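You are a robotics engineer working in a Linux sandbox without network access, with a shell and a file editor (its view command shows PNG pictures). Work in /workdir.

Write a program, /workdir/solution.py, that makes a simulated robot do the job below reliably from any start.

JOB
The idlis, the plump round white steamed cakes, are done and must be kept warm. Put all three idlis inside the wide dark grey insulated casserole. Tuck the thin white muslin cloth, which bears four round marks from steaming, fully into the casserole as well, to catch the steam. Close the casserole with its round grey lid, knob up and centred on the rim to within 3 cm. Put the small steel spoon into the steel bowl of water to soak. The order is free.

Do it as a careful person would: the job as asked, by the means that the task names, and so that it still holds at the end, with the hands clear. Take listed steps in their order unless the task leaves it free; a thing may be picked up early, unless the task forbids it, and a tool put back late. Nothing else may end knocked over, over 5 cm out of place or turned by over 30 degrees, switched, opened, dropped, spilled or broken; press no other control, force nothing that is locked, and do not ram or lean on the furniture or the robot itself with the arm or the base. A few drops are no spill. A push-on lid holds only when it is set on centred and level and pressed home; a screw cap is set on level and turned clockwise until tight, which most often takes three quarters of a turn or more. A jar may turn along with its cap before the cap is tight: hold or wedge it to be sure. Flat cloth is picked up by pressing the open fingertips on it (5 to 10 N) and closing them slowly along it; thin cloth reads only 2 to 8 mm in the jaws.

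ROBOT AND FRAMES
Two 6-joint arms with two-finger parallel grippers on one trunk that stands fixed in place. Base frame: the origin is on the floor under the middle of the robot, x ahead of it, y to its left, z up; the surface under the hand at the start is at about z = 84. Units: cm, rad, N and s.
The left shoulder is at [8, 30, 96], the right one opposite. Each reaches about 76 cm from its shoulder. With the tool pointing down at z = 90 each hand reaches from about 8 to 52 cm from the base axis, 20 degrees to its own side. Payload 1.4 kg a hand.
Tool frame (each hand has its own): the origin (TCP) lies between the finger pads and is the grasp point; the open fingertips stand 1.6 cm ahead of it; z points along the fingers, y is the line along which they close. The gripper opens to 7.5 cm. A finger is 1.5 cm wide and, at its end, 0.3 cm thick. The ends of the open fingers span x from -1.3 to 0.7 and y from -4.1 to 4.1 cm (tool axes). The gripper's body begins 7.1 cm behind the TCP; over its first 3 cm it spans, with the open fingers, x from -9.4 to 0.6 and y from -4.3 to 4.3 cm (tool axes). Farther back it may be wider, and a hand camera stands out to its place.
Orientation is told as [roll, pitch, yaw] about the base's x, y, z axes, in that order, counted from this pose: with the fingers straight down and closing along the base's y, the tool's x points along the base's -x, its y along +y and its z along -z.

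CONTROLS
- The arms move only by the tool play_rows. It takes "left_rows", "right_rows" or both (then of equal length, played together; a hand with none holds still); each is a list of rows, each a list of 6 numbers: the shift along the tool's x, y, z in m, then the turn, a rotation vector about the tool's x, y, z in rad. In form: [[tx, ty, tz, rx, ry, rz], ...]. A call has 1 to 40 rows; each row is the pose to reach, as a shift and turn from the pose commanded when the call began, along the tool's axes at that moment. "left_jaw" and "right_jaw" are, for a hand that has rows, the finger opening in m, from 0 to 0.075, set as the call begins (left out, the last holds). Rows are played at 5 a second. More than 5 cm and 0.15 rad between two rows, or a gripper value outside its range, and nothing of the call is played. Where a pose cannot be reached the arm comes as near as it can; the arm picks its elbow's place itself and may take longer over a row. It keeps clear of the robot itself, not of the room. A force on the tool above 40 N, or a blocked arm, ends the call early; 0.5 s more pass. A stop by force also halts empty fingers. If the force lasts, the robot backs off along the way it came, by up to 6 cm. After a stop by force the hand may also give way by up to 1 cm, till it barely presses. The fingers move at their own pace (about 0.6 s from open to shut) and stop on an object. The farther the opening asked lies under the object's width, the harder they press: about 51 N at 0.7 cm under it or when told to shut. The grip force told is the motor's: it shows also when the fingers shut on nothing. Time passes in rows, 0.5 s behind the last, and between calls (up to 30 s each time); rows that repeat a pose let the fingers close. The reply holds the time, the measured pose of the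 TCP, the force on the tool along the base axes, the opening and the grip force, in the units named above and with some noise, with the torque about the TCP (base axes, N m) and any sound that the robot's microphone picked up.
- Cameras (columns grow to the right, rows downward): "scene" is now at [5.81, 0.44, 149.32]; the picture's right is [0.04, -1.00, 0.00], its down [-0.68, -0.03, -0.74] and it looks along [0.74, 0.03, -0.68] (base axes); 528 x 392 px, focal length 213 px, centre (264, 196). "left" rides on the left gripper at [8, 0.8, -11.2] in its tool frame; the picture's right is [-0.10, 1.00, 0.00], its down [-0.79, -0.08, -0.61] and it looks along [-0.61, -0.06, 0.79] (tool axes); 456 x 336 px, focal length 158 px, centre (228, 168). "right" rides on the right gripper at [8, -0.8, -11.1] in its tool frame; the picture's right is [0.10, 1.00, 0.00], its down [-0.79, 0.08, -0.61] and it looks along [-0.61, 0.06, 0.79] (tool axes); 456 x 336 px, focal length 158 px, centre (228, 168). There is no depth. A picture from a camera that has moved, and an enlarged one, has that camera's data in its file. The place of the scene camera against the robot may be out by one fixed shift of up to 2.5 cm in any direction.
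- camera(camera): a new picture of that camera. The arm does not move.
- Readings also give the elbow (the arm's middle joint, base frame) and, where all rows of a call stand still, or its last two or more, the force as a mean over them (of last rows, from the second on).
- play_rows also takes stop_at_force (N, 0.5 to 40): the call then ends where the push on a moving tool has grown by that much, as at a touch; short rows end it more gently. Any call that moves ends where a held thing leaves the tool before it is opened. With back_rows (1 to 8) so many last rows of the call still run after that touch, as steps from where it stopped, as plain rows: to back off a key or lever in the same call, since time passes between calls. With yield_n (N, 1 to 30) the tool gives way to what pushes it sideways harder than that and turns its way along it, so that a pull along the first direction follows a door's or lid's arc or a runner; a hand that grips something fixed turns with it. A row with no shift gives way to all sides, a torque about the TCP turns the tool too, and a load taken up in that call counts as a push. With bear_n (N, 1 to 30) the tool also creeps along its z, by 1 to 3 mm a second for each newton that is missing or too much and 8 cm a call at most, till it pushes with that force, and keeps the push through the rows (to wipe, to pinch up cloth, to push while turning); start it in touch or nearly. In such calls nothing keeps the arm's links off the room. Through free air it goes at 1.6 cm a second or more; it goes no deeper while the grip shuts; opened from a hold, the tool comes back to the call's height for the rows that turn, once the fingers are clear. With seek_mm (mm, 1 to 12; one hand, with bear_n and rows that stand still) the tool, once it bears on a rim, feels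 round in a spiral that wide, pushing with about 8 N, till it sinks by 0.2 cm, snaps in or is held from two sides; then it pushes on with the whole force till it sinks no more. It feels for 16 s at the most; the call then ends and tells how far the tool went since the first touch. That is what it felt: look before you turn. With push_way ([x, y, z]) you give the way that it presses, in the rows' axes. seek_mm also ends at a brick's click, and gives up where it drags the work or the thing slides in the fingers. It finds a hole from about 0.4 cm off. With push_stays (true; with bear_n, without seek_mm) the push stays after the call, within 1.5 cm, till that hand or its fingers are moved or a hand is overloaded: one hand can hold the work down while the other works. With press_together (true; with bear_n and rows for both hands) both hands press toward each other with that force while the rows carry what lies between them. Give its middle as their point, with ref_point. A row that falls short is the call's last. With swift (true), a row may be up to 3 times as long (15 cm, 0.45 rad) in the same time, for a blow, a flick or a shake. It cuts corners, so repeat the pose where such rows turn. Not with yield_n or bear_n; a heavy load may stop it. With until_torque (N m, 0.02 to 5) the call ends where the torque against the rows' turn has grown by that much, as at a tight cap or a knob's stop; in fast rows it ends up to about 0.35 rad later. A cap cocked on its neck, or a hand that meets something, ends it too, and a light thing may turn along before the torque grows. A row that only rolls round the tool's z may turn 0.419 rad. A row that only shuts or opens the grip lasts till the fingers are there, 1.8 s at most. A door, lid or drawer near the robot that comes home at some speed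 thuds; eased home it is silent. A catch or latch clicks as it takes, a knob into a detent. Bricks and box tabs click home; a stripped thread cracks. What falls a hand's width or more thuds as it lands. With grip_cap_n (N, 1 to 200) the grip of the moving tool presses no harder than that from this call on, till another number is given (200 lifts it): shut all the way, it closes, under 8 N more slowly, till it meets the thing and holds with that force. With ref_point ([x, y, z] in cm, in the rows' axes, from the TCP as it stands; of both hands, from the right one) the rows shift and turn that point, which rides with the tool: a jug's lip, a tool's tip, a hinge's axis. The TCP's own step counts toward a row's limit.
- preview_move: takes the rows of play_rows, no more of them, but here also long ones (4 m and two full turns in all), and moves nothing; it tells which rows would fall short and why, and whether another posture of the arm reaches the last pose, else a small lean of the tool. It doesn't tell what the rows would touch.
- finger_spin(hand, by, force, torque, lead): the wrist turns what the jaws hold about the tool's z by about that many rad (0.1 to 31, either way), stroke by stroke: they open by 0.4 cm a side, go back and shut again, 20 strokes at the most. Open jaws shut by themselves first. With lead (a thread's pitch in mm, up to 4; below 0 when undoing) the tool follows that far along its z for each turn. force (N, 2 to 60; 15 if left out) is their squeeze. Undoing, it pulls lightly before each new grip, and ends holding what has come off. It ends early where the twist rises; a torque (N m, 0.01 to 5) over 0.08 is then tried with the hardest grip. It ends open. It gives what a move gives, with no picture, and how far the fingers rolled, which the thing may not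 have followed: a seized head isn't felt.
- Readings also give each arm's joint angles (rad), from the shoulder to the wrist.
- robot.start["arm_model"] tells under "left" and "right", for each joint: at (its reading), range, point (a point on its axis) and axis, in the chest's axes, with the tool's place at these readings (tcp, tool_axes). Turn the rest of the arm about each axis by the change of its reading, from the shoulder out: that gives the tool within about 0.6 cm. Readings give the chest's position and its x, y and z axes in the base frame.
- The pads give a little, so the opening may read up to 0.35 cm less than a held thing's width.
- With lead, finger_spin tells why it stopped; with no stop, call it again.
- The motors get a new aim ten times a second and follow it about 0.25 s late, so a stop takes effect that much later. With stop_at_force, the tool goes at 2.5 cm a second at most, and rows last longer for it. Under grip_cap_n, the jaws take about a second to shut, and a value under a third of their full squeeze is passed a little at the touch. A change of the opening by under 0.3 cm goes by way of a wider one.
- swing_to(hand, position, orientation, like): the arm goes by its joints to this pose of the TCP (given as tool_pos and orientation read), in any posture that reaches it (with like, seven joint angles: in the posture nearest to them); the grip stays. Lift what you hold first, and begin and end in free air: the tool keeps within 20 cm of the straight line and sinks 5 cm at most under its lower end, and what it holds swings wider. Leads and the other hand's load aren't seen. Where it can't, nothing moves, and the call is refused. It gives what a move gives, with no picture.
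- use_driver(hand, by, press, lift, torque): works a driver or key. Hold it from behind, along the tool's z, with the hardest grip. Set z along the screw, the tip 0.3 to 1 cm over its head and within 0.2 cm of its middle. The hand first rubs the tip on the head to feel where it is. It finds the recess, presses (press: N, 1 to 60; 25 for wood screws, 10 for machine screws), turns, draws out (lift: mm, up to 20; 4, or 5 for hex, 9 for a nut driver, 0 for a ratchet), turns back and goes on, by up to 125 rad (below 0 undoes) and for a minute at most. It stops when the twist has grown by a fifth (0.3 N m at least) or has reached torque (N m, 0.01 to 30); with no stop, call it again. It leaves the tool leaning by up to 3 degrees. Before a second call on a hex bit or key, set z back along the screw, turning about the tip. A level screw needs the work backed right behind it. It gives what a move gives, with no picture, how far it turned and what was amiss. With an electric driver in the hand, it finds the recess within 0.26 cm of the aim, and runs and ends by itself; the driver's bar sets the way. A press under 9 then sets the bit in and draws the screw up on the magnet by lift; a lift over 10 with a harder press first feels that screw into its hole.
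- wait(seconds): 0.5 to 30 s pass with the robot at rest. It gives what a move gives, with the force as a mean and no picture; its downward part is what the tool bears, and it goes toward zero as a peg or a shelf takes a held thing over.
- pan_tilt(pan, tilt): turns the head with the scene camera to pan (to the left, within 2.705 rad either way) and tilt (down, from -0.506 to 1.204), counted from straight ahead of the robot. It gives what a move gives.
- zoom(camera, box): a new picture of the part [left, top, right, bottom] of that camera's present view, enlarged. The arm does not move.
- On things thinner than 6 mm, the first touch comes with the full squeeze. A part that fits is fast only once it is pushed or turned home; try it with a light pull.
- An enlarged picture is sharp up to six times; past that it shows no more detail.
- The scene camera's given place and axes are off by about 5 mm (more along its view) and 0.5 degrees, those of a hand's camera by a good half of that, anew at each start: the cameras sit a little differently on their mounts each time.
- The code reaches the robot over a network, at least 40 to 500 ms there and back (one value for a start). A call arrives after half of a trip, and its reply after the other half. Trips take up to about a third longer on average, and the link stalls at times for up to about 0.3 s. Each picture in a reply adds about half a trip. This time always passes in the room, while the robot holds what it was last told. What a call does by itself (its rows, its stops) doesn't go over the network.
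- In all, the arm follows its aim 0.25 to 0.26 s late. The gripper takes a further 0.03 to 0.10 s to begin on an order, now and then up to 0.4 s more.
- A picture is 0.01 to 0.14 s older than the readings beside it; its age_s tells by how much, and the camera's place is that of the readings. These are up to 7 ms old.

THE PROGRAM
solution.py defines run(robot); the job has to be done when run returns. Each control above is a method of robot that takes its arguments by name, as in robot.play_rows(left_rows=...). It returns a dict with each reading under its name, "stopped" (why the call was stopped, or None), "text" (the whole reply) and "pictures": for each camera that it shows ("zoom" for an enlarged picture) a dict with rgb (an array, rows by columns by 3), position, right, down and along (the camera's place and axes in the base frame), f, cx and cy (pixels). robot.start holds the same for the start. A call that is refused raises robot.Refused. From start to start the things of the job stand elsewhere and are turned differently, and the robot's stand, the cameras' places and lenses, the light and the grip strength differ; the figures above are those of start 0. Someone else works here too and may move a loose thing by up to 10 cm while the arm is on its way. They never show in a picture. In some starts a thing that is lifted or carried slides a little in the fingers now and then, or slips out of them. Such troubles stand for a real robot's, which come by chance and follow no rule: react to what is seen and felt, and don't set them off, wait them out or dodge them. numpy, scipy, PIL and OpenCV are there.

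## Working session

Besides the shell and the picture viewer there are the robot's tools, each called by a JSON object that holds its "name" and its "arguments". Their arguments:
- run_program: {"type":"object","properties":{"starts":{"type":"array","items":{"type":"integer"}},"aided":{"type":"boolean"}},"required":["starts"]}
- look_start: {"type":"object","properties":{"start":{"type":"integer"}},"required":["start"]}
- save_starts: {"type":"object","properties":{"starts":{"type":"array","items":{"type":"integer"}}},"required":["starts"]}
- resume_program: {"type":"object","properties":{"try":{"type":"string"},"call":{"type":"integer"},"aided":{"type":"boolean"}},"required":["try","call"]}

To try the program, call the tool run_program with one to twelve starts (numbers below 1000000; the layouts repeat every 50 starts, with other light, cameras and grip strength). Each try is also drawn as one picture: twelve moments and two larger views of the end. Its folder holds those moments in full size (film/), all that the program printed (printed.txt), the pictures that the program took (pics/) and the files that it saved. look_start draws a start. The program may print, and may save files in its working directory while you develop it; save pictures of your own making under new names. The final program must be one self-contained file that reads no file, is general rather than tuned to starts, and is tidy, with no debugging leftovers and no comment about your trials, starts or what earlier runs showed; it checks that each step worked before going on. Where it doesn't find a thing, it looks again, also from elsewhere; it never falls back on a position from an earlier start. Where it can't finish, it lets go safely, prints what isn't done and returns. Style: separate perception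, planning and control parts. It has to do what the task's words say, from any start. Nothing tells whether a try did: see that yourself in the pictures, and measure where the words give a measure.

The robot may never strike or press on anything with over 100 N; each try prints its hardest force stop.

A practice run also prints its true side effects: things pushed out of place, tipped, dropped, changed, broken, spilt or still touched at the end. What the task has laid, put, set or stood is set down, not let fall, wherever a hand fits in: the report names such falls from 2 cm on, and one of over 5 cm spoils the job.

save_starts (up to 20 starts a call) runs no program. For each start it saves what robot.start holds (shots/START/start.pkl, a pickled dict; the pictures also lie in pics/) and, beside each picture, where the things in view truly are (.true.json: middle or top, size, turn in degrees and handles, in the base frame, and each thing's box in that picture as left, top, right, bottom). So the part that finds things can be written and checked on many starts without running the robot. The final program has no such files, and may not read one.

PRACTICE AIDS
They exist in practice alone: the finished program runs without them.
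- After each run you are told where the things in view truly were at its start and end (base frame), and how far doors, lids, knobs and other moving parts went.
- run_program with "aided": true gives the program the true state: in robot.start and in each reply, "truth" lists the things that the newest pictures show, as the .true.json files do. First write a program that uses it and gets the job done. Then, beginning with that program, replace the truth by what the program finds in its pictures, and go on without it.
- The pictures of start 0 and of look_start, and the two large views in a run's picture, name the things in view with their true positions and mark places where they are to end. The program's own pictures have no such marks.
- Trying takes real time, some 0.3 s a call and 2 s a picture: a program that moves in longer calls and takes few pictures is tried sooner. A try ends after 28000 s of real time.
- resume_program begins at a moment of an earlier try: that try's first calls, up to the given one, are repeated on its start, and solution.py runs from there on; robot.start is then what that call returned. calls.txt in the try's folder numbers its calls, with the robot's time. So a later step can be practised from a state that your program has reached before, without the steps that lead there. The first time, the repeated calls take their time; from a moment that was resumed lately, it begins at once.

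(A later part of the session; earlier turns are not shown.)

```bash
cd /workdir/dev; cat p3_planning.py
```

```text
# --------------------------------------------------------------------------- planning

def tool_axes(heading, tilt, roll=0.0, swing=0.0):
    """Fingers leaning by tilt toward heading and by swing to its left, then rolled about their own line."""
    heading, tilt, roll, swing = np.broadcast_arrays(heading, tilt, roll, swing)
    lean = rotation(np.multiply.outer(-tilt, [0.0, 1.0, 0.0])) @ rotation(np.multiply.outer(swing, [1.0, 0.0, 0.0]))
    return turn_z(heading) @ lean @ turn_z(roll) @ TOOL_DOWN


def wrist_angles(heading, axes):
    """Tilt, roll and swing of tool axes: the inverse of tool_axes."""
    local = turn_z(-np.asarray(heading)) @ axes @ TOOL_DOWN
    tilt = np.arctan2(-local[..., 0, 2], local[..., 2, 2])
    swing = np.arcsin(np.clip(-local[..., 1, 2], -1, 1))
    return tilt, np.arctan2(local[..., 1, 0], local[..., 1, 1]), swing


def transform(position, axes, points):
    """Tool points in the base frame, for one pose or an array of poses."""
    return np.asarray(position)[..., None, :] + np.asarray(points) @ np.swapaxes(axes, -1, -2)


def combinations(*ranges):
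    return [grid.ravel() for grid in np.meshgrid(*ranges, indexing="ij")]


class Reach:
    """What one arm can reach, and how its true pose differs from the pose that its motors tell."""

    def __init__(self, start, side):
        model = start["arm_model"][side]
        points = np.array(model["point"]) + start["chest position"]
        tool = np.array(model["tool_axes"]).T
        at, self.limits = np.array(model["at"]), np.array(model["range"])
        self.base = points[0][:2]
        self.shoulder = np.array([apart(points[1], self.base), points[1][2]])
        wrist = points[6] + tool[:, 2] * ((points[5] - points[6]) @ tool[:, 2])
        self.wrist = tool.T @ (wrist - model["tcp"] - start["chest position"])
        links = np.array([points[3] - points[1], points[4] - points[3], wrist - points[4]])
        self.upper, self.fore, self.link = np.linalg.norm(links, axis=1)
        rise = np.arctan2(links[:, 2], links[:, :2] @ unit(wrist[:2] - self.base))
        self.shoulder_zero, self.pitch_zero = at[1] + rise[0], at[4] - rise[1] + rise[2]
        self.offset, self.lean = np.zeros(3), np.eye(3)

    def heading(self, position):
        d = np.asarray(position)[..., :2] - self.base
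        return np.arctan2(d[..., 1], d[..., 0])

    def radius(self, position):
        return apart(position, self.base)

    def place(self, heading, radius, z):
        return at_height(self.base + np.asarray(radius)[..., None] * direction(heading), z)

    def learn(self, told, true):
        frame = turn_z(self.heading(told[0]))
        self.offset, self.lean = true[0] - told[0], frame.T @ true[1] @ told[1].T @ frame

    def to_true(self, position, axes):
        frame = turn_z(self.heading(position))
        return position + self.offset, frame @ self.lean @ np.swapaxes(frame, -1, -2) @ axes

    def to_told(self, position, axes):
        frame = turn_z(self.heading(position - self.offset))
        return position - self.offset, frame @ self.lean.T @ np.swapaxes(frame, -1, -2) @ axes

    def slack(self, position, axes):
        """How far the joint nearest to a stop is from it at a true pose; below 0 the pose is out of reach."""
        position, axes = self.to_told(position, axes)
        wrist = position + axes @ self.wrist
        tilt, roll, swing = wrist_angles(self.heading(wrist), axes)
        out = self.radius(wrist) - self.link * np.sin(tilt) - self.shoulder[0]
        up = wrist[..., 2] + self.link * np.cos(tilt) - self.shoulder[1]
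        span = np.hypot(out, up)
        bend = np.arccos(np.clip((span ** 2 - self.upper ** 2 - self.fore ** 2) / (2 * self.upper * self.fore), -1, 1))
        upper = np.arctan2(up, out) + np.arctan2(self.fore * np.sin(bend), self.upper + self.fore * np.cos(bend))
        pitch = self.pitch_zero + upper - bend - tilt + np.pi / 2
        return np.min([0.12 * (self.upper + self.fore - 0.25 - span), 2.5 - bend, 1.3 - np.abs(swing),
                       self.shoulder_zero - upper - self.limits[1][0], self.limits[4][1] - np.abs(pitch),
                       self.limits[6][1] - np.abs(roll)], axis=0)

    def least_tilt(self, position, tilt=0.0, roll=0.0, swing=0.0, slack=0.06):
        """For each position, the least tilt from the given one upward at which it is within reach."""
        position = np.atleast_2d(position)
        tilts = np.broadcast_to(tilt, len(position))[:, None] + np.radians(np.arange(0, 76, 2.0))
        parts = [np.repeat(np.broadcast_to(v, len(position)), tilts.shape[1]) for v in (self.heading(position), roll, swing)]
        axes = tool_axes(parts[0], tilts.ravel(), parts[1], parts[2])
        room = np.minimum(self.slack(np.repeat(position, tilts.shape[1], axis=0), axes), slack).reshape(tilts.shape)
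        return tilts[np.arange(len(position)), room.argmax(1)]

    def eased(self, position, axes, slack=0.06):
        """The pose with its fingers tilted outward just enough to be within reach."""
        if self.slack(position, axes) >= slack:
            return position, axes
        tilt, roll, swing = wrist_angles(self.heading(position), axes)
        return position, tool_axes(self.heading(position), self.least_tilt(position, tilt, roll, swing, slack)[0], roll, swing)

    def upright(self, position, tilt=0.0, roll=0.0, slack=0.12):
        """The pose at this position with the fingers as steep as they can be."""
        position = np.asarray(position, float)
        return position, tool_axes(self.heading(position), self.least_tilt(position, tilt, roll, 0.0, slack)[0], roll)


def hand_spheres(opening):
    """Spheres (x, y, z, radius in tool axes) that cover the hand. The first TIPS of them are the fingertips."""
    half = opening / 2
    finger = [(-0.3, 0.15, 1.1, 0.5), (-0.4, 0.2, 0.0, 0.7), (-0.3, 0.5, -1.6, 0.9), (-2.2, 0.4, -1.6, 0.8),
              (-0.4, 1.0, -3.2, 1.1), (-4.0, 0.8, -3.2, 1.0), (-0.5, 1.3, -5.0, 1.2), (-3.2, 1.3, -5.0, 1.2),
              (-6.0, 1.3, -5.0, 1.2), (-8.6, 1.3, -5.0, 1.2), (-0.5, 1.3, -6.6, 1.2), (-8.4, 1.3, -6.6, 1.2)]
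    spheres = [(x, side * (half + y), z, r) for x, y, z, r in finger for side in (-1, 1)]
    spheres += [(x, y, -8.3, 1.7) for x in (-7.8, -4.4, -1.0) for y in (-2.8, 0.0, 2.8)]
    spheres += [(-4.4, 0, -12.0, 3.4), (-4.4, 0, -16.6, 4.6), (-4.4, 0, -24.0, 5.0)]
    spheres += [(1.0, 0, -12.0, 0.9), (3.0, 0, -12.0, 0.9), (5.0, 0, -12.0, 0.9), (6.5, 0, -12.0, 0.9), (8.5, 0, -12.0, 1.8)]
    return np.array(spheres, float)


TIPS = 4
CAMERA_PLACE = np.array([8.0, 0.0, -11.1])
TIP_CORNERS = np.array([[-1.0, 0.0, 1.6], [0.65, 0.0, 1.6]])


def lowest_tip(axes, opening):
    """How far below the TCP the lowest corner of the fingertips is."""
    corners = np.r_[TIP_CORNERS + [0, opening / 2 + 0.2, 0], TIP_CORNERS - [0, opening / 2 + 0.2, 0]]
    return -(axes[..., 2, :] @ corners.T).min(-1)


class Obstacles:
    """The counter and upright tubes standing on it: (centre, inner radius, outer radius, top)."""

    def __init__(self, tubes):
        self.tubes = tubes

    def distance(self, points, counter=True):
        nearest = points[..., 2] - COUNTER_Z if counter else np.full(points.shape[:-1], np.inf)
        for centre, inner, outer, top in self.tubes:
            radial = apart(points, centre)
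            across = np.maximum(inner - radial, radial - outer) if inner > 0 else radial - outer
            above = points[..., 2] - top
            outside = np.hypot(np.maximum(across, 0), np.maximum(above, 0))
            nearest = np.minimum(nearest, outside + np.minimum(np.maximum(across, above), 0))
        return nearest

    def clearance(self, position, axes, spheres):
        return (self.distance(transform(position, axes, spheres[:, :3])) - spheres[:, 3]).min(-1)

    def working_clearance(self, position, axes, opening):
        """Like clearance for the bare hand, but the fingertips may touch what they stand on."""
        spheres = hand_spheres(opening)
        walls = Obstacles([tube for tube in self.tubes if tube[3] > CASSEROLE_FLOOR_Z])
        tips = walls.distance(transform(position, axes, spheres[:TIPS, :3]), counter=False) - spheres[:TIPS, 3]
        return np.minimum(tips.min(-1), self.clearance(position, axes, spheres[TIPS:]))


def obstacles_in(scene, without=None):
    """The scene's obstacles, leaving out one idli, the "lid" or just its "knob"."""
    tubes = [(idli.centre, 0, apart(idli.outline, idli.centre).max(), COUNTER_Z + 2 * IDLI_HALF_HEIGHT)
             for idli in scene.idlis if idli is not without]
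    if scene.casserole is not None:
        tubes += [(scene.casserole, CASSEROLE_INNER, CASSEROLE_RADIUS, CASSEROLE_TOP_Z),
                  (scene.casserole, 0, CASSEROLE_RADIUS, CASSEROLE_FLOOR_Z)]
        tubes += [(scene.casserole + spot, 0, IDLI_RADIUS - 0.6, CASSEROLE_FLOOR_Z + 2 * IDLI_HALF_HEIGHT)
                  for spot in scene.stowed]
    if scene.lid is not None and without != "lid":
        tubes += [(scene.lid, 0, LID_RADIUS, scene.lid_foot + 1.8), (scene.lid, 0, 9.0, scene.lid_foot + 3.2)]
        if without != "knob":
            tubes.append((scene.lid, 0, KNOB_RADIUS, scene.lid_foot + LID_HEIGHT))
    if scene.bowl is not None:
        tubes += [(scene.bowl, BOWL_FLOOR_RADIUS + 0.2, BOWL_RADIUS, COUNTER_Z + 2.5),
                  (scene.bowl, BOWL_RADIUS - 1.0, BOWL_RADIUS + 0.1, BOWL_TOP_Z)]
    return Obstacles(tubes)


def sweep(reach, start, goal, height=0.0, pull=0.0):
    """A path that rises to a height, swings about the shoulder, drawn in by pull, and sinks to the goal.

    On the way the fingers tilt outward as far as reach demands.
    """
    ends = np.array([start[0], goal[0]])
    headings, radii = reach.heading(ends), reach.radius(ends)
    angles = np.array([wrist_angles(h, pose[1]) for h, pose in zip(headings, (start, goal))])
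    rises = np.maximum(height - ends[:, 2], 0.0)
    count = int(max(np.linalg.norm(ends[1] - ends[0]) / 1.5, np.abs(angles[1] - angles[0]).max() / 0.06, 2)) + 1
    up, down = (np.linspace(0, 1, int(rise) + 2)[:-1] for rise in rises)
    share = np.r_[np.zeros(len(up)), np.linspace(0, 1, count), np.ones(len(down))]
    tops = ends[:, 2] + rises
    z = np.r_[ends[0, 2] + up * rises[0], np.linspace(*tops, count), ends[1, 2] + down[::-1] * rises[1]]
    heading = headings[0] + share * (headings[1] - headings[0])
    positions = reach.place(heading, radii[0] + share * (radii[1] - radii[0]) - pull * np.sin(np.pi * share), z)
    tilt, roll, swing = (angles[0] + share[:, None] * (angles[1] - angles[0])).T
    extra = reach.least_tilt(positions, tilt, roll, swing, 0.04) - tilt
    extra = ndimage.uniform_filter1d(ndimage.maximum_filter1d(extra, 3, mode="nearest"), 3, mode="nearest")
    extra[[0, -1]] = 0.0
    return positions, tool_axes(heading, tilt + extra, roll, swing)


def plan_path(reach, obstacles, start, goal, spheres, margin=2.0, lowest=0.0):
    """A sweep from start to goal that keeps the spheres off the obstacles and is no higher than it need be."""
    ends = [obstacles.clearance(*pose, spheres) for pose in (start, goal)]
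    floor = max(start[0][2], goal[0][2], lowest)
    wide = abs(reach.heading(start[0]) - reach.heading(goal[0])) > 1.1
    inward = 0.35 * wide * abs(reach.radius(start[0]) - reach.radius(goal[0]))
    detours = sorted((0.06 * (extra + pull), extra, pull) for extra in (0, 2, 4, 6, 8, 10, 12, 15, 18, 22) for pull in (0, 6, 12))
    best_cost, best = np.inf, None
    for cost, extra, pull in detours:
        if cost >= best_cost:
            break
        positions, axes = sweep(reach, start, goal, floor + extra, inward + pull)
        wanted = np.minimum.reduce([np.full(len(positions), margin)] + [
            end + 0.12 * np.linalg.norm(positions - pose[0], axis=1) - 0.3 for end, pose in zip(ends, (start, goal))])
        lack = shortfall(obstacles.clearance(positions, axes, spheres), wanted).max()
        lack += 20 * shortfall(reach.slack(positions, axes)[1:-1], 0.0).max()
        if lack < 0.7 * margin and cost + lack < best_cost:
            best_cost, best = cost + lack, (positions, axes)
            note = ('path', extra, pull, 'lack', lack)
    if best is None:
        raise Trouble("there is no free path for the hand")
    if note[-1] > 0.1 or note[1] > 8: DEBUG.append(note)
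    return best


def shortfall(value, wanted):
    return np.maximum(wanted - value, 0.0)


def cheapest(cost, usable, what):
    if not usable.any():
        raise Unreachable(f"the hand finds no way to {what}")
    return np.where(usable, cost, np.inf).argmin()


IDLI_HOVER, IDLI_GRIP = 3.4, 4.0


def idli_pinch(idli, axes):
    """TCP positions at which open fingers with these axes stand evenly on either side of an idli, and its width there."""
    across = unit(axes[..., :2, 1])
    spread = (idli.outline - idli.centre) @ np.swapaxes(np.atleast_2d(across), -1, -2)
    low, high = spread.min(0).reshape(across.shape[:-1]), spread.max(0).reshape(across.shape[:-1])
    z = COUNTER_Z + 0.3 + lowest_tip(axes, JAW_OPEN)
    depth = (COUNTER_Z + IDLI_HALF_HEIGHT - z + 0.45 * axes[..., 2, 0]) / axes[..., 2, 2]
    pad = -0.45 * axes[..., :2, 0] + depth[..., None] * axes[..., :2, 2]
    return at_height(idli.centre + across * ((low + high) / 2)[..., None] - pad, z), high - low


def hidden_share(casserole, cameras, points):
    """For each camera place, the share of points on the counter that the casserole hides."""
    rim_level = np.minimum((CASSEROLE_TOP_Z - COUNTER_Z) / (cameras[:, 2] - COUNTER_Z), 1.0)
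    steps = rim_level[:, None, None, None] * np.linspace(0, 1, 6)[:, None]
    lines = points[None, :, None] + steps * (cameras[:, None, None, :2] - points[None, :, None])
    return (apart(lines, casserole).min(-1) < CASSEROLE_RADIUS).mean(-1)


def plan_idli_grasp(reach, scene, idli):
    """A grasp across the narrow side of an idli, from which the hand's camera sees it and the counter around it."""
    obstacles = obstacles_in(scene, idli)
    heading, tilt = combinations(np.radians(np.arange(0, 360, 5)), np.radians(np.arange(-20, 46, 2.5)))
    axes = tool_axes(heading, tilt)
    positions, width = idli_pinch(idli, axes)
    slack = np.minimum(reach.slack(positions, axes), reach.slack(positions + IDLI_HOVER * UP, axes))
    room = np.minimum.reduce([obstacles.working_clearance(positions + lift * UP, axes, JAW_OPEN) for lift in (0, 2, 4)])
    _, roll, swing = wrist_angles(reach.heading(positions), axes)
    cost = (4 * shortfall(7.0, width) + 6 * shortfall(7.3, width) + 2 * tilt ** 2 + 0.25 * np.abs(roll)
            + 6 * shortfall(slack, 0.15) + 1.5 * shortfall(room, 1.5) ** 2)
    ring = direction(np.linspace(0, 2 * np.pi, 12, endpoint=False))
    for radius, weight in ((IDLI_RADIUS + 1.0, 3.0), (10.0, 2.0)):
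        cost += weight * hidden_share(scene.casserole, positions + IDLI_HOVER * UP + axes @ CAMERA_PLACE, idli.centre + radius * ring)
    best = cheapest(cost, (slack > 0.01) & (room > 0.2), "grasp an idli")
    DEBUG.append(('idli grasp', 'w', width[best].round(2), 'min', width.min().round(2), 'tilt', np.degrees(tilt[best]).round(), 'roll', np.degrees(roll[best]).round(), 'slack', slack[best].round(2), 'room', room[best].round(1)))
    return positions[best], axes[best]


@dataclass
class Held:
    """A flat thing in the fingers: its middle and its upward normal in tool axes."""
    middle: np.ndarray
    normal: np.ndarray

    def disc(self, radius, thickness):
        first = unit(np.cross(self.normal, [0.0, 1.0, 0.0]))
        ring = direction(np.linspace(0, 2 * np.pi, 16, endpoint=False)) @ np.array([first, np.cross(self.normal, first)])
        return np.c_[self.middle + (radius - thickness) * ring, np.full(16, thickness)]


def idli_setdown(reach, obstacles, held, spots, floor_z, spot_costs):
    """The best pose that sets the held idli down on one of the spots."""
    index, turn, tilt, swing = combinations(np.arange(len(spots)), np.radians(np.arange(-110, 111, 10)),
                                            np.radians(np.arange(-5, 36, 5)), np.radians([-10, 0, 10]))
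    axes = tool_axes(reach.heading(spots[index]), tilt, turn, swing)
    slope = np.arccos(np.clip(axes[:, 2] @ held.normal, -1, 1))
    lift = np.hypot(IDLI_HALF_HEIGHT * np.cos(slope), IDLI_RADIUS * np.sin(slope))
    positions = at_height(spots[index], floor_z + lift) - axes @ held.middle
    positions[:, 2] = np.maximum(positions[:, 2], floor_z + 0.2 + lowest_tip(axes, JAW_OPEN))
    slack = reach.slack(positions, axes)
    keep = (slack > 0.02) & (slope < 0.8)
    index, axes, slope, positions, slack = (v[keep] for v in (index, axes, slope, positions, slack))
    room = np.minimum.reduce([obstacles.working_clearance(positions + rise * UP, axes, JAW_OPEN) for rise in (0, 3)])
    cost = spot_costs[index] + 3 * slope ** 2 + 6 * shortfall(slack, 0.12) + 2 * shortfall(room, 1.6) ** 2
    best = cheapest(cost, room > 0.3, "set an idli down")
    DEBUG.append(('idli put', spots[index[best]].round(1), 'slope', np.degrees(slope[best]).round(), np.degrees(wrist_angles(reach.heading(positions[best]), axes[best])).round(), 'slack', slack[best].round(2), 'room', room[best].round(1), 'cost', cost[best].round(2)))
    return positions[best], axes[best]


def plan_idli_stowing(reach, scene, held):
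    """A pose that sets the held idli on the casserole's floor and leaves room for the remaining ones."""
    bearing, out = combinations(np.radians(np.arange(0, 360, 15)), [1.5, 3.5, 5.0, 6.5])
    spots = scene.casserole + out[:, None] * direction(bearing + reach.heading(scene.casserole))
    cost = np.zeros(len(spots))
    for other in scene.stowed:
        cost += 0.6 * shortfall(apart(spots, scene.casserole + other), 8.8) ** 2
    remaining = IDLI_COUNT - 1 - len(scene.stowed)
    if remaining > 0:
        cost += 0.3 * shortfall(out, 5.0)
        cost += 0.03 * remaining * np.abs(reach.radius(spots) - reach.radius(scene.casserole) - 2.0)
    return idli_setdown(reach, obstacles_in(scene), held, spots, CASSEROLE_FLOOR_Z, cost)


def plan_idli_handover(reach, other_reach, scene, held):
    """A pose that sets the held idli on a free part of the counter near the other arm."""
    spots = np.c_[tuple(combinations(np.arange(46.0, 57.0, 2.5), np.arange(-12.0, 16.0, 2.5)))]
    obstacles = obstacles_in(scene)
    free = obstacles.distance(at_height(spots, COUNTER_Z + 0.5), counter=False)
    if scene.spoon is not None:
        spine = scene.spoon.centre + np.outer(SPOON_STATIONS, direction(scene.spoon.heading))
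        free = np.minimum(free, apart(spots[:, None], spine).min(1))
    cost = 0.3 * shortfall(free, 8.0) ** 2 + 0.15 * shortfall(50.0, other_reach.radius(spots)) + 50 * (free < IDLI_RADIUS + 1)
    return idli_setdown(reach, obstacles, held, spots, COUNTER_Z, cost)


CLOTH_OPENING = 6.0


def pinch_depth(cloth, position, axes):
    """How far inside the cloth's outline both open fingertips come down."""
    tips = TIP_CORNERS[1] + np.outer([-0.5, 0.5], [0.0, CLOTH_OPENING, 0.0])
    return depth_within(cloth, transform(position, axes, tips)).min(-1)


def plan_cloth_pinch(reach, obstacles, cloth):
    """A pose with both fingertips on the cloth, as near its middle and as steep as reach allows."""
    spots = cloth[::max(len(cloth) // 250, 1)]
    index, turn, tilt = combinations(np.arange(len(spots)), np.radians([-75, -50, -30, -15, 0, 15, 30, 50, 75]),
                                     np.radians(np.arange(0, 64, 4)))
    spots = spots[index]
    axes = tool_axes(reach.heading(spots) + turn, tilt)
    positions = at_height(spots, COUNTER_Z + 0.1) - axes @ TIP_CORNERS[1]
    slack = np.minimum(reach.slack(positions, axes), reach.slack(positions + 2 * UP, axes))
    spots, axes, positions, slack, tilt, turn = (v[slack > 0.02] for v in (spots, axes, positions, slack, tilt, turn))
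    inside = pinch_depth(cloth, positions, axes)
    room = np.minimum.reduce([obstacles.working_clearance(positions + rise * UP, axes, CLOTH_OPENING) for rise in (0, 4)])
    cost = (0.25 * apart(spots, cloth.mean(0)) + shortfall(inside, 3.0) ** 2 + 4 * tilt ** 2 + 0.3 * np.abs(turn)
            + 6 * shortfall(slack, 0.15) + 1.5 * shortfall(room, 1.5) ** 2)
    best = cheapest(cost, (room > 0.3) & (inside > -0.5), "pinch the cloth")
    DEBUG.append(('cloth pinch', spots[best], 'from middle', apart(spots[best], cloth.mean(0)), 'inside', inside[best], 'tilt', np.degrees(tilt[best]), np.degrees(turn[best]), 'slack', slack[best], 'room', room[best]))
    return positions[best], axes[best]


RIM_OPENING = 4.0


def plan_rim_pinch(reach, casserole, bearing):
    """A pose with both fingertips on the casserole's rim, closing along it."""
    spot = at_height(casserole + (CASSEROLE_LIP - 0.3) * direction(bearing), CASSEROLE_TOP_Z + 0.1)
    flip, tilt, swing = combinations([0.0, np.pi], np.radians(np.arange(-50, 51, 5)), np.radians(np.arange(-30, 31, 5)))
    axes = tool_axes(bearing + flip, tilt, 0.0, swing)
    positions = spot - axes @ TIP_CORNERS.mean(0)
    slack = np.minimum(reach.slack(positions, axes), reach.slack(positions + 3 * UP, axes))
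    best = cheapest(tilt ** 2 + 6 * swing ** 2 + 6 * shortfall(slack, 0.1), slack > 0.01, "pinch the cloth on the rim")
    return positions[best], axes[best]


def within_reach(reach, position, steepest=1.05):
    """The upright pose at a position, or as little nearer to the shoulder as it takes to reach one."""
    heading, radii = reach.heading(position), reach.radius(position) - np.arange(0.0, 30.0)
    positions = reach.place(heading, radii, position[2])
    return reach.upright(positions[np.argmax(reach.slack(positions, tool_axes(heading, steepest)) > 0.1)], 0.3, slack=0.1)


def plan_cloth_lift(reach, cloth, pinch, lid):
    """Poses that lift the cloth clear. An edge that lies at the lid may be caught under it and is pulled upward."""
    height = min(CASSEROLE_TOP_Z + apart(cloth, pinch).max() + 1.0, 116.0)
    spot = pinch[:2]
    if lid is not None and apart(cloth, lid).min() < LID_RADIUS + 3.0:
        spot = lid + LID_RADIUS * unit(cloth[apart(cloth, lid) < LID_RADIUS + 3.0].mean(0) - lid)
    taut = max(apart(spot, pinch), 6.0)
    way = [at_height(0.6 * pinch[:2] + 0.4 * spot, COUNTER_Z + 0.6 * taut + 2), at_height(spot, COUNTER_Z + taut + 1),
           at_height(spot, COUNTER_Z + taut + 6), at_height(spot, height)]
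    return [within_reach(reach, position) for position in way]


def plan_cloth_laying(reach, casserole, height):
    """Poses that let the hanging cloth down on one side of the casserole and lay it across the idlis."""
    across = direction(reach.heading(casserole) + np.pi / 2)
    way = [(2.5, height), (2.5, CASSEROLE_TOP_Z + 7.0), (-3.0, CASSEROLE_FLOOR_Z + 5.6)]
    return [reach.upright(at_height(casserole + side * across, z), 0.1, slack=0.1) for side, z in way]


KNOB_GRIP = np.array([-0.3, 0.0, 0.1])
KNOB_GRIP_HEIGHT = LID_HEIGHT - 0.35


def knob_pose(centre, foot_z, axes, grip=KNOB_GRIP):
    """The pose with these axes that has the knob of a level lid at the point grip between the pads."""
    return at_height(centre, foot_z + KNOB_GRIP_HEIGHT) - axes @ grip, axes


def knob_grip(centre, foot_z, position, axes):
    """Where between the pads the knob is once the fingers have closed on it at this pose."""
    return (at_height(centre, foot_z + KNOB_GRIP_HEIGHT) - position) @ axes * [1, 0, 1]


def plan_knob_grasp(reach, obstacles, lid, foot_z, casserole):
    """A grasp on the knob whose tilt also serves to carry the lid over the rim and set it on level."""
    turn, tilt = combinations(np.radians(np.arange(-45, 46, 15)), np.radians(np.arange(10, 68, 2)))
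    positions, axes = knob_pose(lid, foot_z, tool_axes(reach.heading(lid) + turn, tilt))
    seated, seated_axes = knob_pose(casserole, CASSEROLE_SEAT_Z, tool_axes(reach.heading(casserole) + turn, tilt))
    slack = np.minimum.reduce([reach.slack(positions, axes), reach.slack(positions + 3 * UP, axes),
                               reach.slack(seated, seated_axes), reach.slack(seated + 4 * UP, seated_axes)])
    carried = reach.slack(at_height(positions, seated[:, 2] + 3), axes)
    room = obstacles.working_clearance(positions, axes, JAW_OPEN)
    cost = tilt + 0.3 * np.abs(turn) + 10 * shortfall(slack, 0.15) + 1.5 * shortfall(carried, 0.05) + shortfall(room, 1.0)
    best = cheapest(cost, (slack > 0.01) & (room > 0.0), "grasp the lid")
    DEBUG.append(('knob grasp tilt', np.degrees(tilt[best]), np.degrees(turn[best]), 'slack', slack[best], 'carried', carried[best], 'room', room[best]))
    return positions[best], axes[best]


def lid_spheres(position, axes, lid, foot_z):
    """Spheres in tool axes along the edge of a lid that is grasped at this pose."""
    edge = at_height(lid + (LID_RADIUS - 0.5) * direction(np.linspace(0, 2 * np.pi, 48, endpoint=False)), foot_z + 0.5)
    return np.c_[(edge - position) @ axes, np.full(48, 0.5)]


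SPOON_OPENING, SPOON_RELEASE = 3.2, 2.4


def spoon_points():
    """Points along the spoon's underside in its own axes: toward the head, across, up from the counter."""
    handle = [[s, 0.0, np.interp(s, SPOON_STATIONS, SPOON_HEIGHTS) - 0.2] for s in np.arange(-9.4, 3.5, 0.8)]
    return np.array(handle + [[6.3, 0.0, 0.0], [8.0, 0.0, 0.3], [9.45, 0.0, 0.9]] + [
        [s, side * half, 1.1] for s, half in ((4.6, 1.7), (6.2, 1.95), (8.0, 1.5)) for side in (-1, 1)])


def spoon_grasps(spoon, station, heading, lean, bank):
    """Poses that close on the handle at a station, leaning along the spoon and banked about it."""
    axes = tool_axes(heading, 0.0, 0.0, bank) @ rotation(np.multiply.outer(-lean, [0.0, 1.0, 0.0]))
    handle = at_height(spoon.centre + np.multiply.outer(station, direction(spoon.heading)),
                       COUNTER_Z + np.interp(station, SPOON_STATIONS, SPOON_HEIGHTS) - 0.1)
    z = COUNTER_Z + 0.1 + lowest_tip(axes, SPOON_OPENING)
    depth = (handle[..., 2] - z + 0.25 * axes[..., 2, 0]) / axes[..., 2, 2]
    return handle + 0.25 * axes[..., 0] - depth[..., None] * axes[..., 2], axes


def in_spoon_axes(spoon, position, axes):
    frame = turn_z(spoon.heading)
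    return (position - at_height(spoon.centre, COUNTER_Z)) @ frame, frame.T @ axes


def spoon_rests(bowl):
    """Poses of the spoon with its head at the bowl's floor and its handle over the rim, and what each costs."""
    heading, slope, bank = combinations(np.radians(np.arange(0, 360, 10)), np.radians([30, 33, 36, 40]),
                                        np.radians(np.arange(-70, 71, 10)))
    axes = (turn_z(heading) @ rotation(np.multiply.outer(slope, [0.0, 1.0, 0.0]))
            @ rotation(np.multiply.outer(bank, [1.0, 0.0, 0.0])))
    tip = axes @ [SPOON_LENGTH / 2, 0.0, 0.9]
    lowest = (axes[:, 2] @ spoon_points().T).min(1)
    origins = at_height(bowl + (BOWL_FLOOR_RADIUS - 0.9) * direction(heading) - tip[:, :2], BOWL_FLOOR_Z + 0.3 - lowest)
    return origins, axes, 0.6 * bank ** 2 + 4 * (slope - slope.min())


def spoon_setdowns(reach, obstacles, rests, grip):
    """The best pose to lay the spoon in the bowl for a grip given in spoon axes, and its cost."""
    origins, frames, cost = rests
    positions, axes = origins + frames @ grip[0], frames @ grip[1]
    slack = reach.slack(positions, axes)
    keep = slack > 0.02
    if not keep.any():
        return None, np.inf
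    positions, axes, cost, slack = (v[keep] for v in (positions, axes, cost, slack))
    spheres = hand_spheres(SPOON_RELEASE)
    room = np.minimum(obstacles.clearance(positions, axes, spheres), obstacles.clearance(positions - 2 * axes[..., 2], axes, spheres))
    raised = reach.slack(positions + 6 * UP - 3 * axes[..., 2], axes)
    cost = cost + 8 * shortfall(slack, 0.15) + 3 * shortfall(raised, 0.05) + 1.5 * shortfall(room, 1.4) ** 2
    cost = np.where(room > 0.2, cost, np.inf)
    best = cost.argmin()
    spoon_setdowns.info = (np.flatnonzero(keep)[best], slack[best], room[best], raised[best])
    return (positions[best], axes[best]), cost[best]


def plan_spoon_setdown(reach, obstacles, bowl, grip):
    pose, cost = spoon_setdowns(reach, obstacles, spoon_rests(bowl), grip)
    if not np.isfinite(cost):
        raise Unreachable("the hand finds no way to lay the spoon in the bowl")
    return pose


def plan_spoon_grasp(reach, obstacles, spoon, bowl):
    """Station, heading, lean and bank of a grasp from which the spoon can also be laid in the bowl."""
    station, flip, lean, bank = combinations([-3.0, -1.5, 0.0], [0.0, np.pi], np.radians(np.arange(-40, 41, 10)),
                                             np.radians(np.arange(-24, 25, 6)))
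    heading = spoon.heading + flip
    positions, axes = spoon_grasps(spoon, station, heading, lean, bank)
    slack = np.minimum(reach.slack(positions, axes), reach.slack(positions + 3 * UP, axes))
    room = obstacles.working_clearance(positions, axes, SPOON_OPENING)
    cost = 0.6 * lean ** 2 + (10 - station) * bank ** 2 + 6 * shortfall(slack, 0.15) + 1.5 * shortfall(room, 1.5) ** 2
    cost[(slack < 0.01) | (room < 0.3)] = np.inf
    rests, total = spoon_rests(bowl), np.full(len(cost), np.inf)
    for i in np.argsort(cost):
        if cost[i] < total.min():
            total[i] = cost[i] + spoon_setdowns(reach, obstacles, rests, in_spoon_axes(spoon, positions[i], axes[i]))[1]
    best = cheapest(total, np.isfinite(total), "carry the spoon to the bowl")
    spoon_setdowns(reach, obstacles, rests, in_spoon_axes(spoon, positions[best], axes[best]))
    k = spoon_setdowns.info[0]
    DEBUG.append(('spoon grasp st', station[best], 'lean', np.degrees(lean[best]).round(), 'bank', np.degrees(bank[best]).round(), 'slack', slack[best], 'room', room[best], 'cost', cost[best], total[best], '| rest slope', [30, 33, 36, 40][k // 15 % 4], 'bank', -70 + 10 * (k % 15), np.round(spoon_setdowns.info[1:], 2)))
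    return station[best], heading[best], lean[best], bank[best]
```

```bash
cd /workdir/dev; cat p4_control.py dbg.py p6_main.py show.sh sumr.sh
```

```text
# --------------------------------------------------------------------------- control

class Head:
    """The head camera, giving enlarged pictures that are located on the counter map."""

    def __init__(self, robot, counter):
        self.robot, self.counter = robot, counter
        self.wide = View(robot.start["pictures"]["scene"])
        self.aimed_at = self.located = None
        self.shift = np.zeros(3)

    def picture(self, centre, span):
        """A picture that is span high about a place on the counter, with the camera where it is told to be."""
        line = at_height(centre, COUNTER_Z + 2) - self.wide.position * [0.5, 0.0, 1.0]
        if self.aimed_at is None or apart(self.aimed_at, centre) > 1:
            self.robot.pan_tilt(pan=float(np.arctan2(line[1], line[0])),
                                tilt=float(np.clip(np.arctan2(-line[2], np.hypot(*line[:2])), 0.2, 1.2)))
            self.aimed_at, self.located = np.array(centre[:2]), None
        rows, columns = self.wide.rgb.shape[:2]
        share = min(span * self.wide.f / np.linalg.norm(line) / rows, 1.0)
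        half = np.array([columns, rows]) * share / 2
        box = np.round(np.r_[np.array([columns, rows]) / 2 - half, np.array([columns, rows]) / 2 + half])
        view = View(self.robot.zoom(camera="scene", box=[int(v) for v in box])["pictures"]["zoom"])
        return view.nudged(np.r_[self.shift, 0, 0, 0])

    def look(self, centre, span=54.0):
        view = self.picture(centre, span)
        if self.located is None:
            self.located = self.counter.locate(view, 0.8, 0.012)
            if self.located is None or self.counter.debug[0] < 100: DEBUG.append(('head', getattr(self.counter, 'debug', None), self.located is not None))
        return view if self.located is None else view.placed(self.located.position, self.located.axes)


class Arm:
    """One arm, commanded in true poses."""

    def __init__(self, robot, side, counter):
        self.robot, self.side, self.counter = robot, side, counter
        self.reach = Reach(robot.start, side)
        self.read(robot.start)
        self.aim = self.told
        camera = View(robot.start["pictures"][side])
        self.mount = self.told[1].T @ (camera.position - self.told[0]), self.told[1].T @ camera.axes
        self.mount_shift = np.zeros(3)

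    def read(self, reply):
        side = self.side
        axes = Rotation.from_euler("xyz", reply[side + "_orientation"]).as_matrix() @ TOOL_DOWN
        self.told = np.array(reply[side + "_tool_pos"], float), axes
        self.force = np.array(reply[side + "_wrist_force"], float)
        self.opening = float(reply[side + "_width"])
        self.grip = float(reply[side + "_gripper_force"])
        self.stopped = reply.get("stopped")
        self.fell_short = any("out of reach" in key for key in reply)

    @property
    def pose(self):
        return self.reach.to_true(*self.told)

    def play(self, positions, axes, jaw=None, **options):
        """Plays told poses as rows, and keeps track of the pose that the arm then aims at."""
        origin, frame = self.aim
        rows = np.c_[(positions - origin) @ frame / 100, rotvec(frame.T @ axes)]
        options[self.side + "_rows"] = rows.tolist()
        if jaw is not None:
            options[self.side + "_jaw"] = float(np.clip(jaw, 0, JAW_OPEN)) / 100
        self.read(self.robot.play_rows(**options))
        DEBUG.append(('  play', self.side[0], len(rows), self.pose[0].round(2), 'lag', (self.told[0] - positions[-1]).round(2), 'F', self.force, 'w', self.opening, self.grip, self.stopped or '', 'SHORT' if self.fell_short else ''))
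        self.aim = self.told if self.stopped or self.fell_short else (positions[-1], axes[-1])

    def follow(self, positions, axes, step=3.0, jaw=None, relative=False, hold=1, **options):
        """Moves smoothly through true poses. With relative, the arm's present lag behind its aim is carried along."""
        positions, axes = self.reach.to_told(np.atleast_2d(positions), np.reshape(axes, (-1, 3, 3)))
        if relative:
            positions, axes = positions + self.aim[0] - self.told[0], self.aim[1] @ self.told[1].T @ axes
        positions, axes = np.r_[[self.aim[0]], positions], np.r_[[self.aim[1]], axes]
        turns = rotvec(axes[1:] @ np.swapaxes(axes[:-1], 1, 2))
        lengths = np.maximum(np.linalg.norm(np.diff(positions, axis=0), axis=1) / step,
                             np.linalg.norm(turns, axis=1) / min(0.045 * step, 0.11))
        clock = np.r_[0, np.cumsum(lengths + 1e-6)]
        count = int(np.ceil(1.25 * clock[-1]))
        share = np.arange(1, count + 1) / count
        index = np.interp((share - np.sin(2 * np.pi * share) * 0.035) * clock[-1], clock, np.arange(len(clock)))
        index = np.r_[index, np.repeat(index[-1], hold)]
        leg = np.minimum(index.astype(int), len(turns) - 1)
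        part = (index - leg)[:, None]
        row_positions = positions[leg] + part * (positions[leg + 1] - positions[leg])
        row_axes = rotation(part * turns[leg]) @ axes[leg]
        for rows in np.array_split(np.arange(len(index)), int(np.ceil(len(index) / 38))):
            self.play(row_positions[rows], row_axes[rows], jaw, **options)
            if self.stopped or self.fell_short and np.linalg.norm(self.told[0] - row_positions[rows[-1]]) > 2.0:
                return False
            jaw = None
        return True

    def shift(self, change, step=1.5, **options):
        position, axes = self.pose
        return self.follow(position + change, axes, step, relative=True, **options)

    def line_up(self, position, across=0.15, along=0.7):
        """Makes one small horizontal correction toward a position, and tells whether none was needed.

        The shoulder sticks in short moves toward or away from it, so those are left out where they can be.
        """
        here, axes = self.pose
        miss = (position - here) * [1, 1, 0]
        sideways = at_height(unit(axes[:2, 1]), 0.0)
        DEBUG.append(('miss', round(miss @ sideways, 2), np.linalg.norm(miss).round(2)))
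        if np.linalg.norm(miss) > along:
            self.shift(miss)
        elif abs(miss @ sideways) > across:
            self.shift(sideways * (miss @ sideways))
        else:
            return True
        return False

    def glide(self, poses, step=2.0):
        """Moves through poses on direct lines, tilting the fingers where reach demands it."""
        poses = [self.reach.eased(*pose, 0.02) for pose in poses]
        legs = [sweep(self.reach, start, goal) for start, goal in zip([self.pose] + poses, poses)]
        return self.follow(*(np.concatenate([leg[part][1:] for leg in legs]) for part in (0, 1)), step)

    def sink_to(self, z, step=0.6):
        for _ in range(2):
            if abs(z - self.pose[0][2]) > 0.2:
                self.shift((z - self.pose[0][2]) * UP, step)

    def press(self, depth):
        """Aims below what the fingertips touch; the soft joints turn that into a push of a few newtons."""
        lean = self.pose[1][:, 2] * [1, 1, 0]
        self.shift(-depth * (UP + 0.5 * lean), 0.5, hold=2)

    def stand(self, rows, jaw=None, **options):
        self.play(np.repeat([self.aim[0]], rows, 0), np.repeat([self.aim[1]], rows, 0), jaw, **options)

    def seek(self, force, radius):
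        """Bears down and feels round until the load drops into its seat. The arm's aim is unknown afterwards."""
        self.stand(5, bear_n=force, seek_mm=10 * radius, push_way=(-UP @ self.aim[1]).tolist())
        DEBUG.append(('SEEK', self.robot.log[-1][2]['text'].split('went since the first touch')[-1][:24].replace('\n', ' | ')))

    def rise_free(self, height):
        """Rises into free air, where the arm rests close to its aim and so tells it again."""
        self.shift(height * UP, 1.0, hold=2)
        self.aim = self.told

    def jaws(self, opening, force=None, rows=3):
        self.stand(rows, opening, **({} if force is None else {"grip_cap_n": force}))

    def calibrate_camera(self):
        """Finds the camera's true place on the hand from the open fingertips, seen against the floor."""
        view = View(self.robot.zoom(camera=self.side, box=[152, 100, 304, 212])["pictures"]["zoom"])
        shift = mount_shift(view.placed(*self.mount))
        DEBUG.append(('mount', self.side, shift))
        if shift is not None:
            self.mount_shift = shift
        return shift is not None

    def look(self, locate=True):
        """A picture from the hand, with its true camera. Updates what is known of the hand's true pose."""
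        view = View(self.robot.camera(camera=self.side)["pictures"][self.side])
        told_axes = view.axes @ self.mount[1].T
        told = view.position - told_axes @ self.mount[0], told_axes
        place = self.mount[0] + self.mount_shift
        on_hand = view.placed(place, self.mount[1])
        for part in hand_outline(self.opening):
            on_hand.hide(part)
        position, axes = self.reach.to_true(*told)
        view = view.placed(position + axes @ place, axes @ self.mount[1])
        located = self.counter.locate(view) if locate else None
        self.located = located is not None
        if located is None:
            DEBUG.append(('look', 'not located', locate and getattr(self.counter, 'debug', None)))
            return view
        axes = located.axes @ self.mount[1].T
        self.reach.learn(told, (located.position - axes @ place, axes))
        DEBUG.append(('look', self.side[0], self.counter.debug, 'at', self.pose[0].round(2), 'off', self.reach.offset.round(2), 'lean', np.degrees(rotvec(self.reach.lean)).round(1)))
        return located


import pickle, time, traceback
np.set_printoptions(suppress=True, precision=2, linewidth=250)
class _Debug:
    lines = []
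    def append(self, item):
        self.lines.append(' '.join(('%.2f' % x if isinstance(x, float) else str(x)) for x in item).replace('np.int64', '').replace('np.float64', ''))
DEBUG = _Debug()
class Logged:
    def __init__(self, robot):
        self.r = robot; self.start = robot.start; self.Refused = robot.Refused; self.log = [('start', {}, robot.start)]; self.last = {}
    def __getattr__(self, name):
        f = getattr(self.r, name)
        def g(**kw):
            out = f(**kw)
            self.log.append((name, kw, out))
            if name != 'pan_tilt': DEBUG.lines.append('#%d' % (len(self.log) - 1) + (' pic' if out.get('pictures') else '') + ' ')
            for k, t in enumerate(out.get('truth') or []):
                if 'centre' in t and t['name'] in ('idli', 'muslin cloth', 'casserole lid', 'spoon', 'insulated casserole', 'water bowl'):
                    seen = self.last.setdefault(t['name'], [])
                    if not any(np.abs(np.array(c) - t['centre']).max() < 0.25 for c in seen[-6:]):
                        seen.append(t['centre']); DEBUG.lines.append('TRUE %s %s %s' % (t['name'], t['centre'], [t.get('yaw'), t.get('tilt')] if 'yaw' in t else t.get('top_z')))
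            if 'thud' in out['text'] or 'sound' in out['text']: DEBUG.lines.append('SOUND ' + ' | '.join(l for l in out['text'].split('\n') if 'thud' in l or 'sound' in l))
            return out
        return g
_run = run
def run(robot):
    robot = Logged(robot)
    try: _run(robot)
    except Exception:
        DEBUG.lines.append(traceback.format_exc()); print(traceback.format_exc()[-600:])
    finally:
        for n, kw, o in robot.log:
            o.pop('text', None)
        pickle.dump(robot.log, open('log.pkl', 'wb'))
        open('debug.txt', 'w').write('\n'.join(DEBUG.lines).replace(' \n', ' '))


def run(robot):
    Job(robot).work()
#!/bin/bash
# show.sh RUN [from-pattern]
sed 's/#[0-9]* /\n&/g' /workdir/runs/$1/debug.txt | sed -n "/${2:-scene}/,\$p" | grep -v '^$' | grep -vE '^(idli \[|#[0-9]* (pic)? *$)' | sed 's/^\(#[0-9]*\) *\(pic\)\? */\1 /; s/  */ /g; s/\[ /[/g; s/ \]/]/g; s/array//g' | cut -c1-${W:-170}
#!/bin/bash
# sumr.sh RUN : key lines
for r in "$@"; do echo "--- $r"; W=400 /workdir/dev/show.sh $r | grep -oE '(=====.*|TROUBLE.*|SOUND.*|REQUIRE.*|SEEK.*|unseen.*|path [0-9].*|stopped in.{0,70}|not located.*|arrival.*|draped.*|Traceback.*|spot .* moved ([1-9]|0\.[5-9]).*|^head .*)' | sed 's/===== /\n/; s/stow_idli/I/; s/tuck_cloth/C/; s/close_lid/L/; s/lay_spoon/S/' | cut -c1-${W:-110} | tr '\n' '~' | sed 's/~~/\n/g; s/~/; /g'; echo; done
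```

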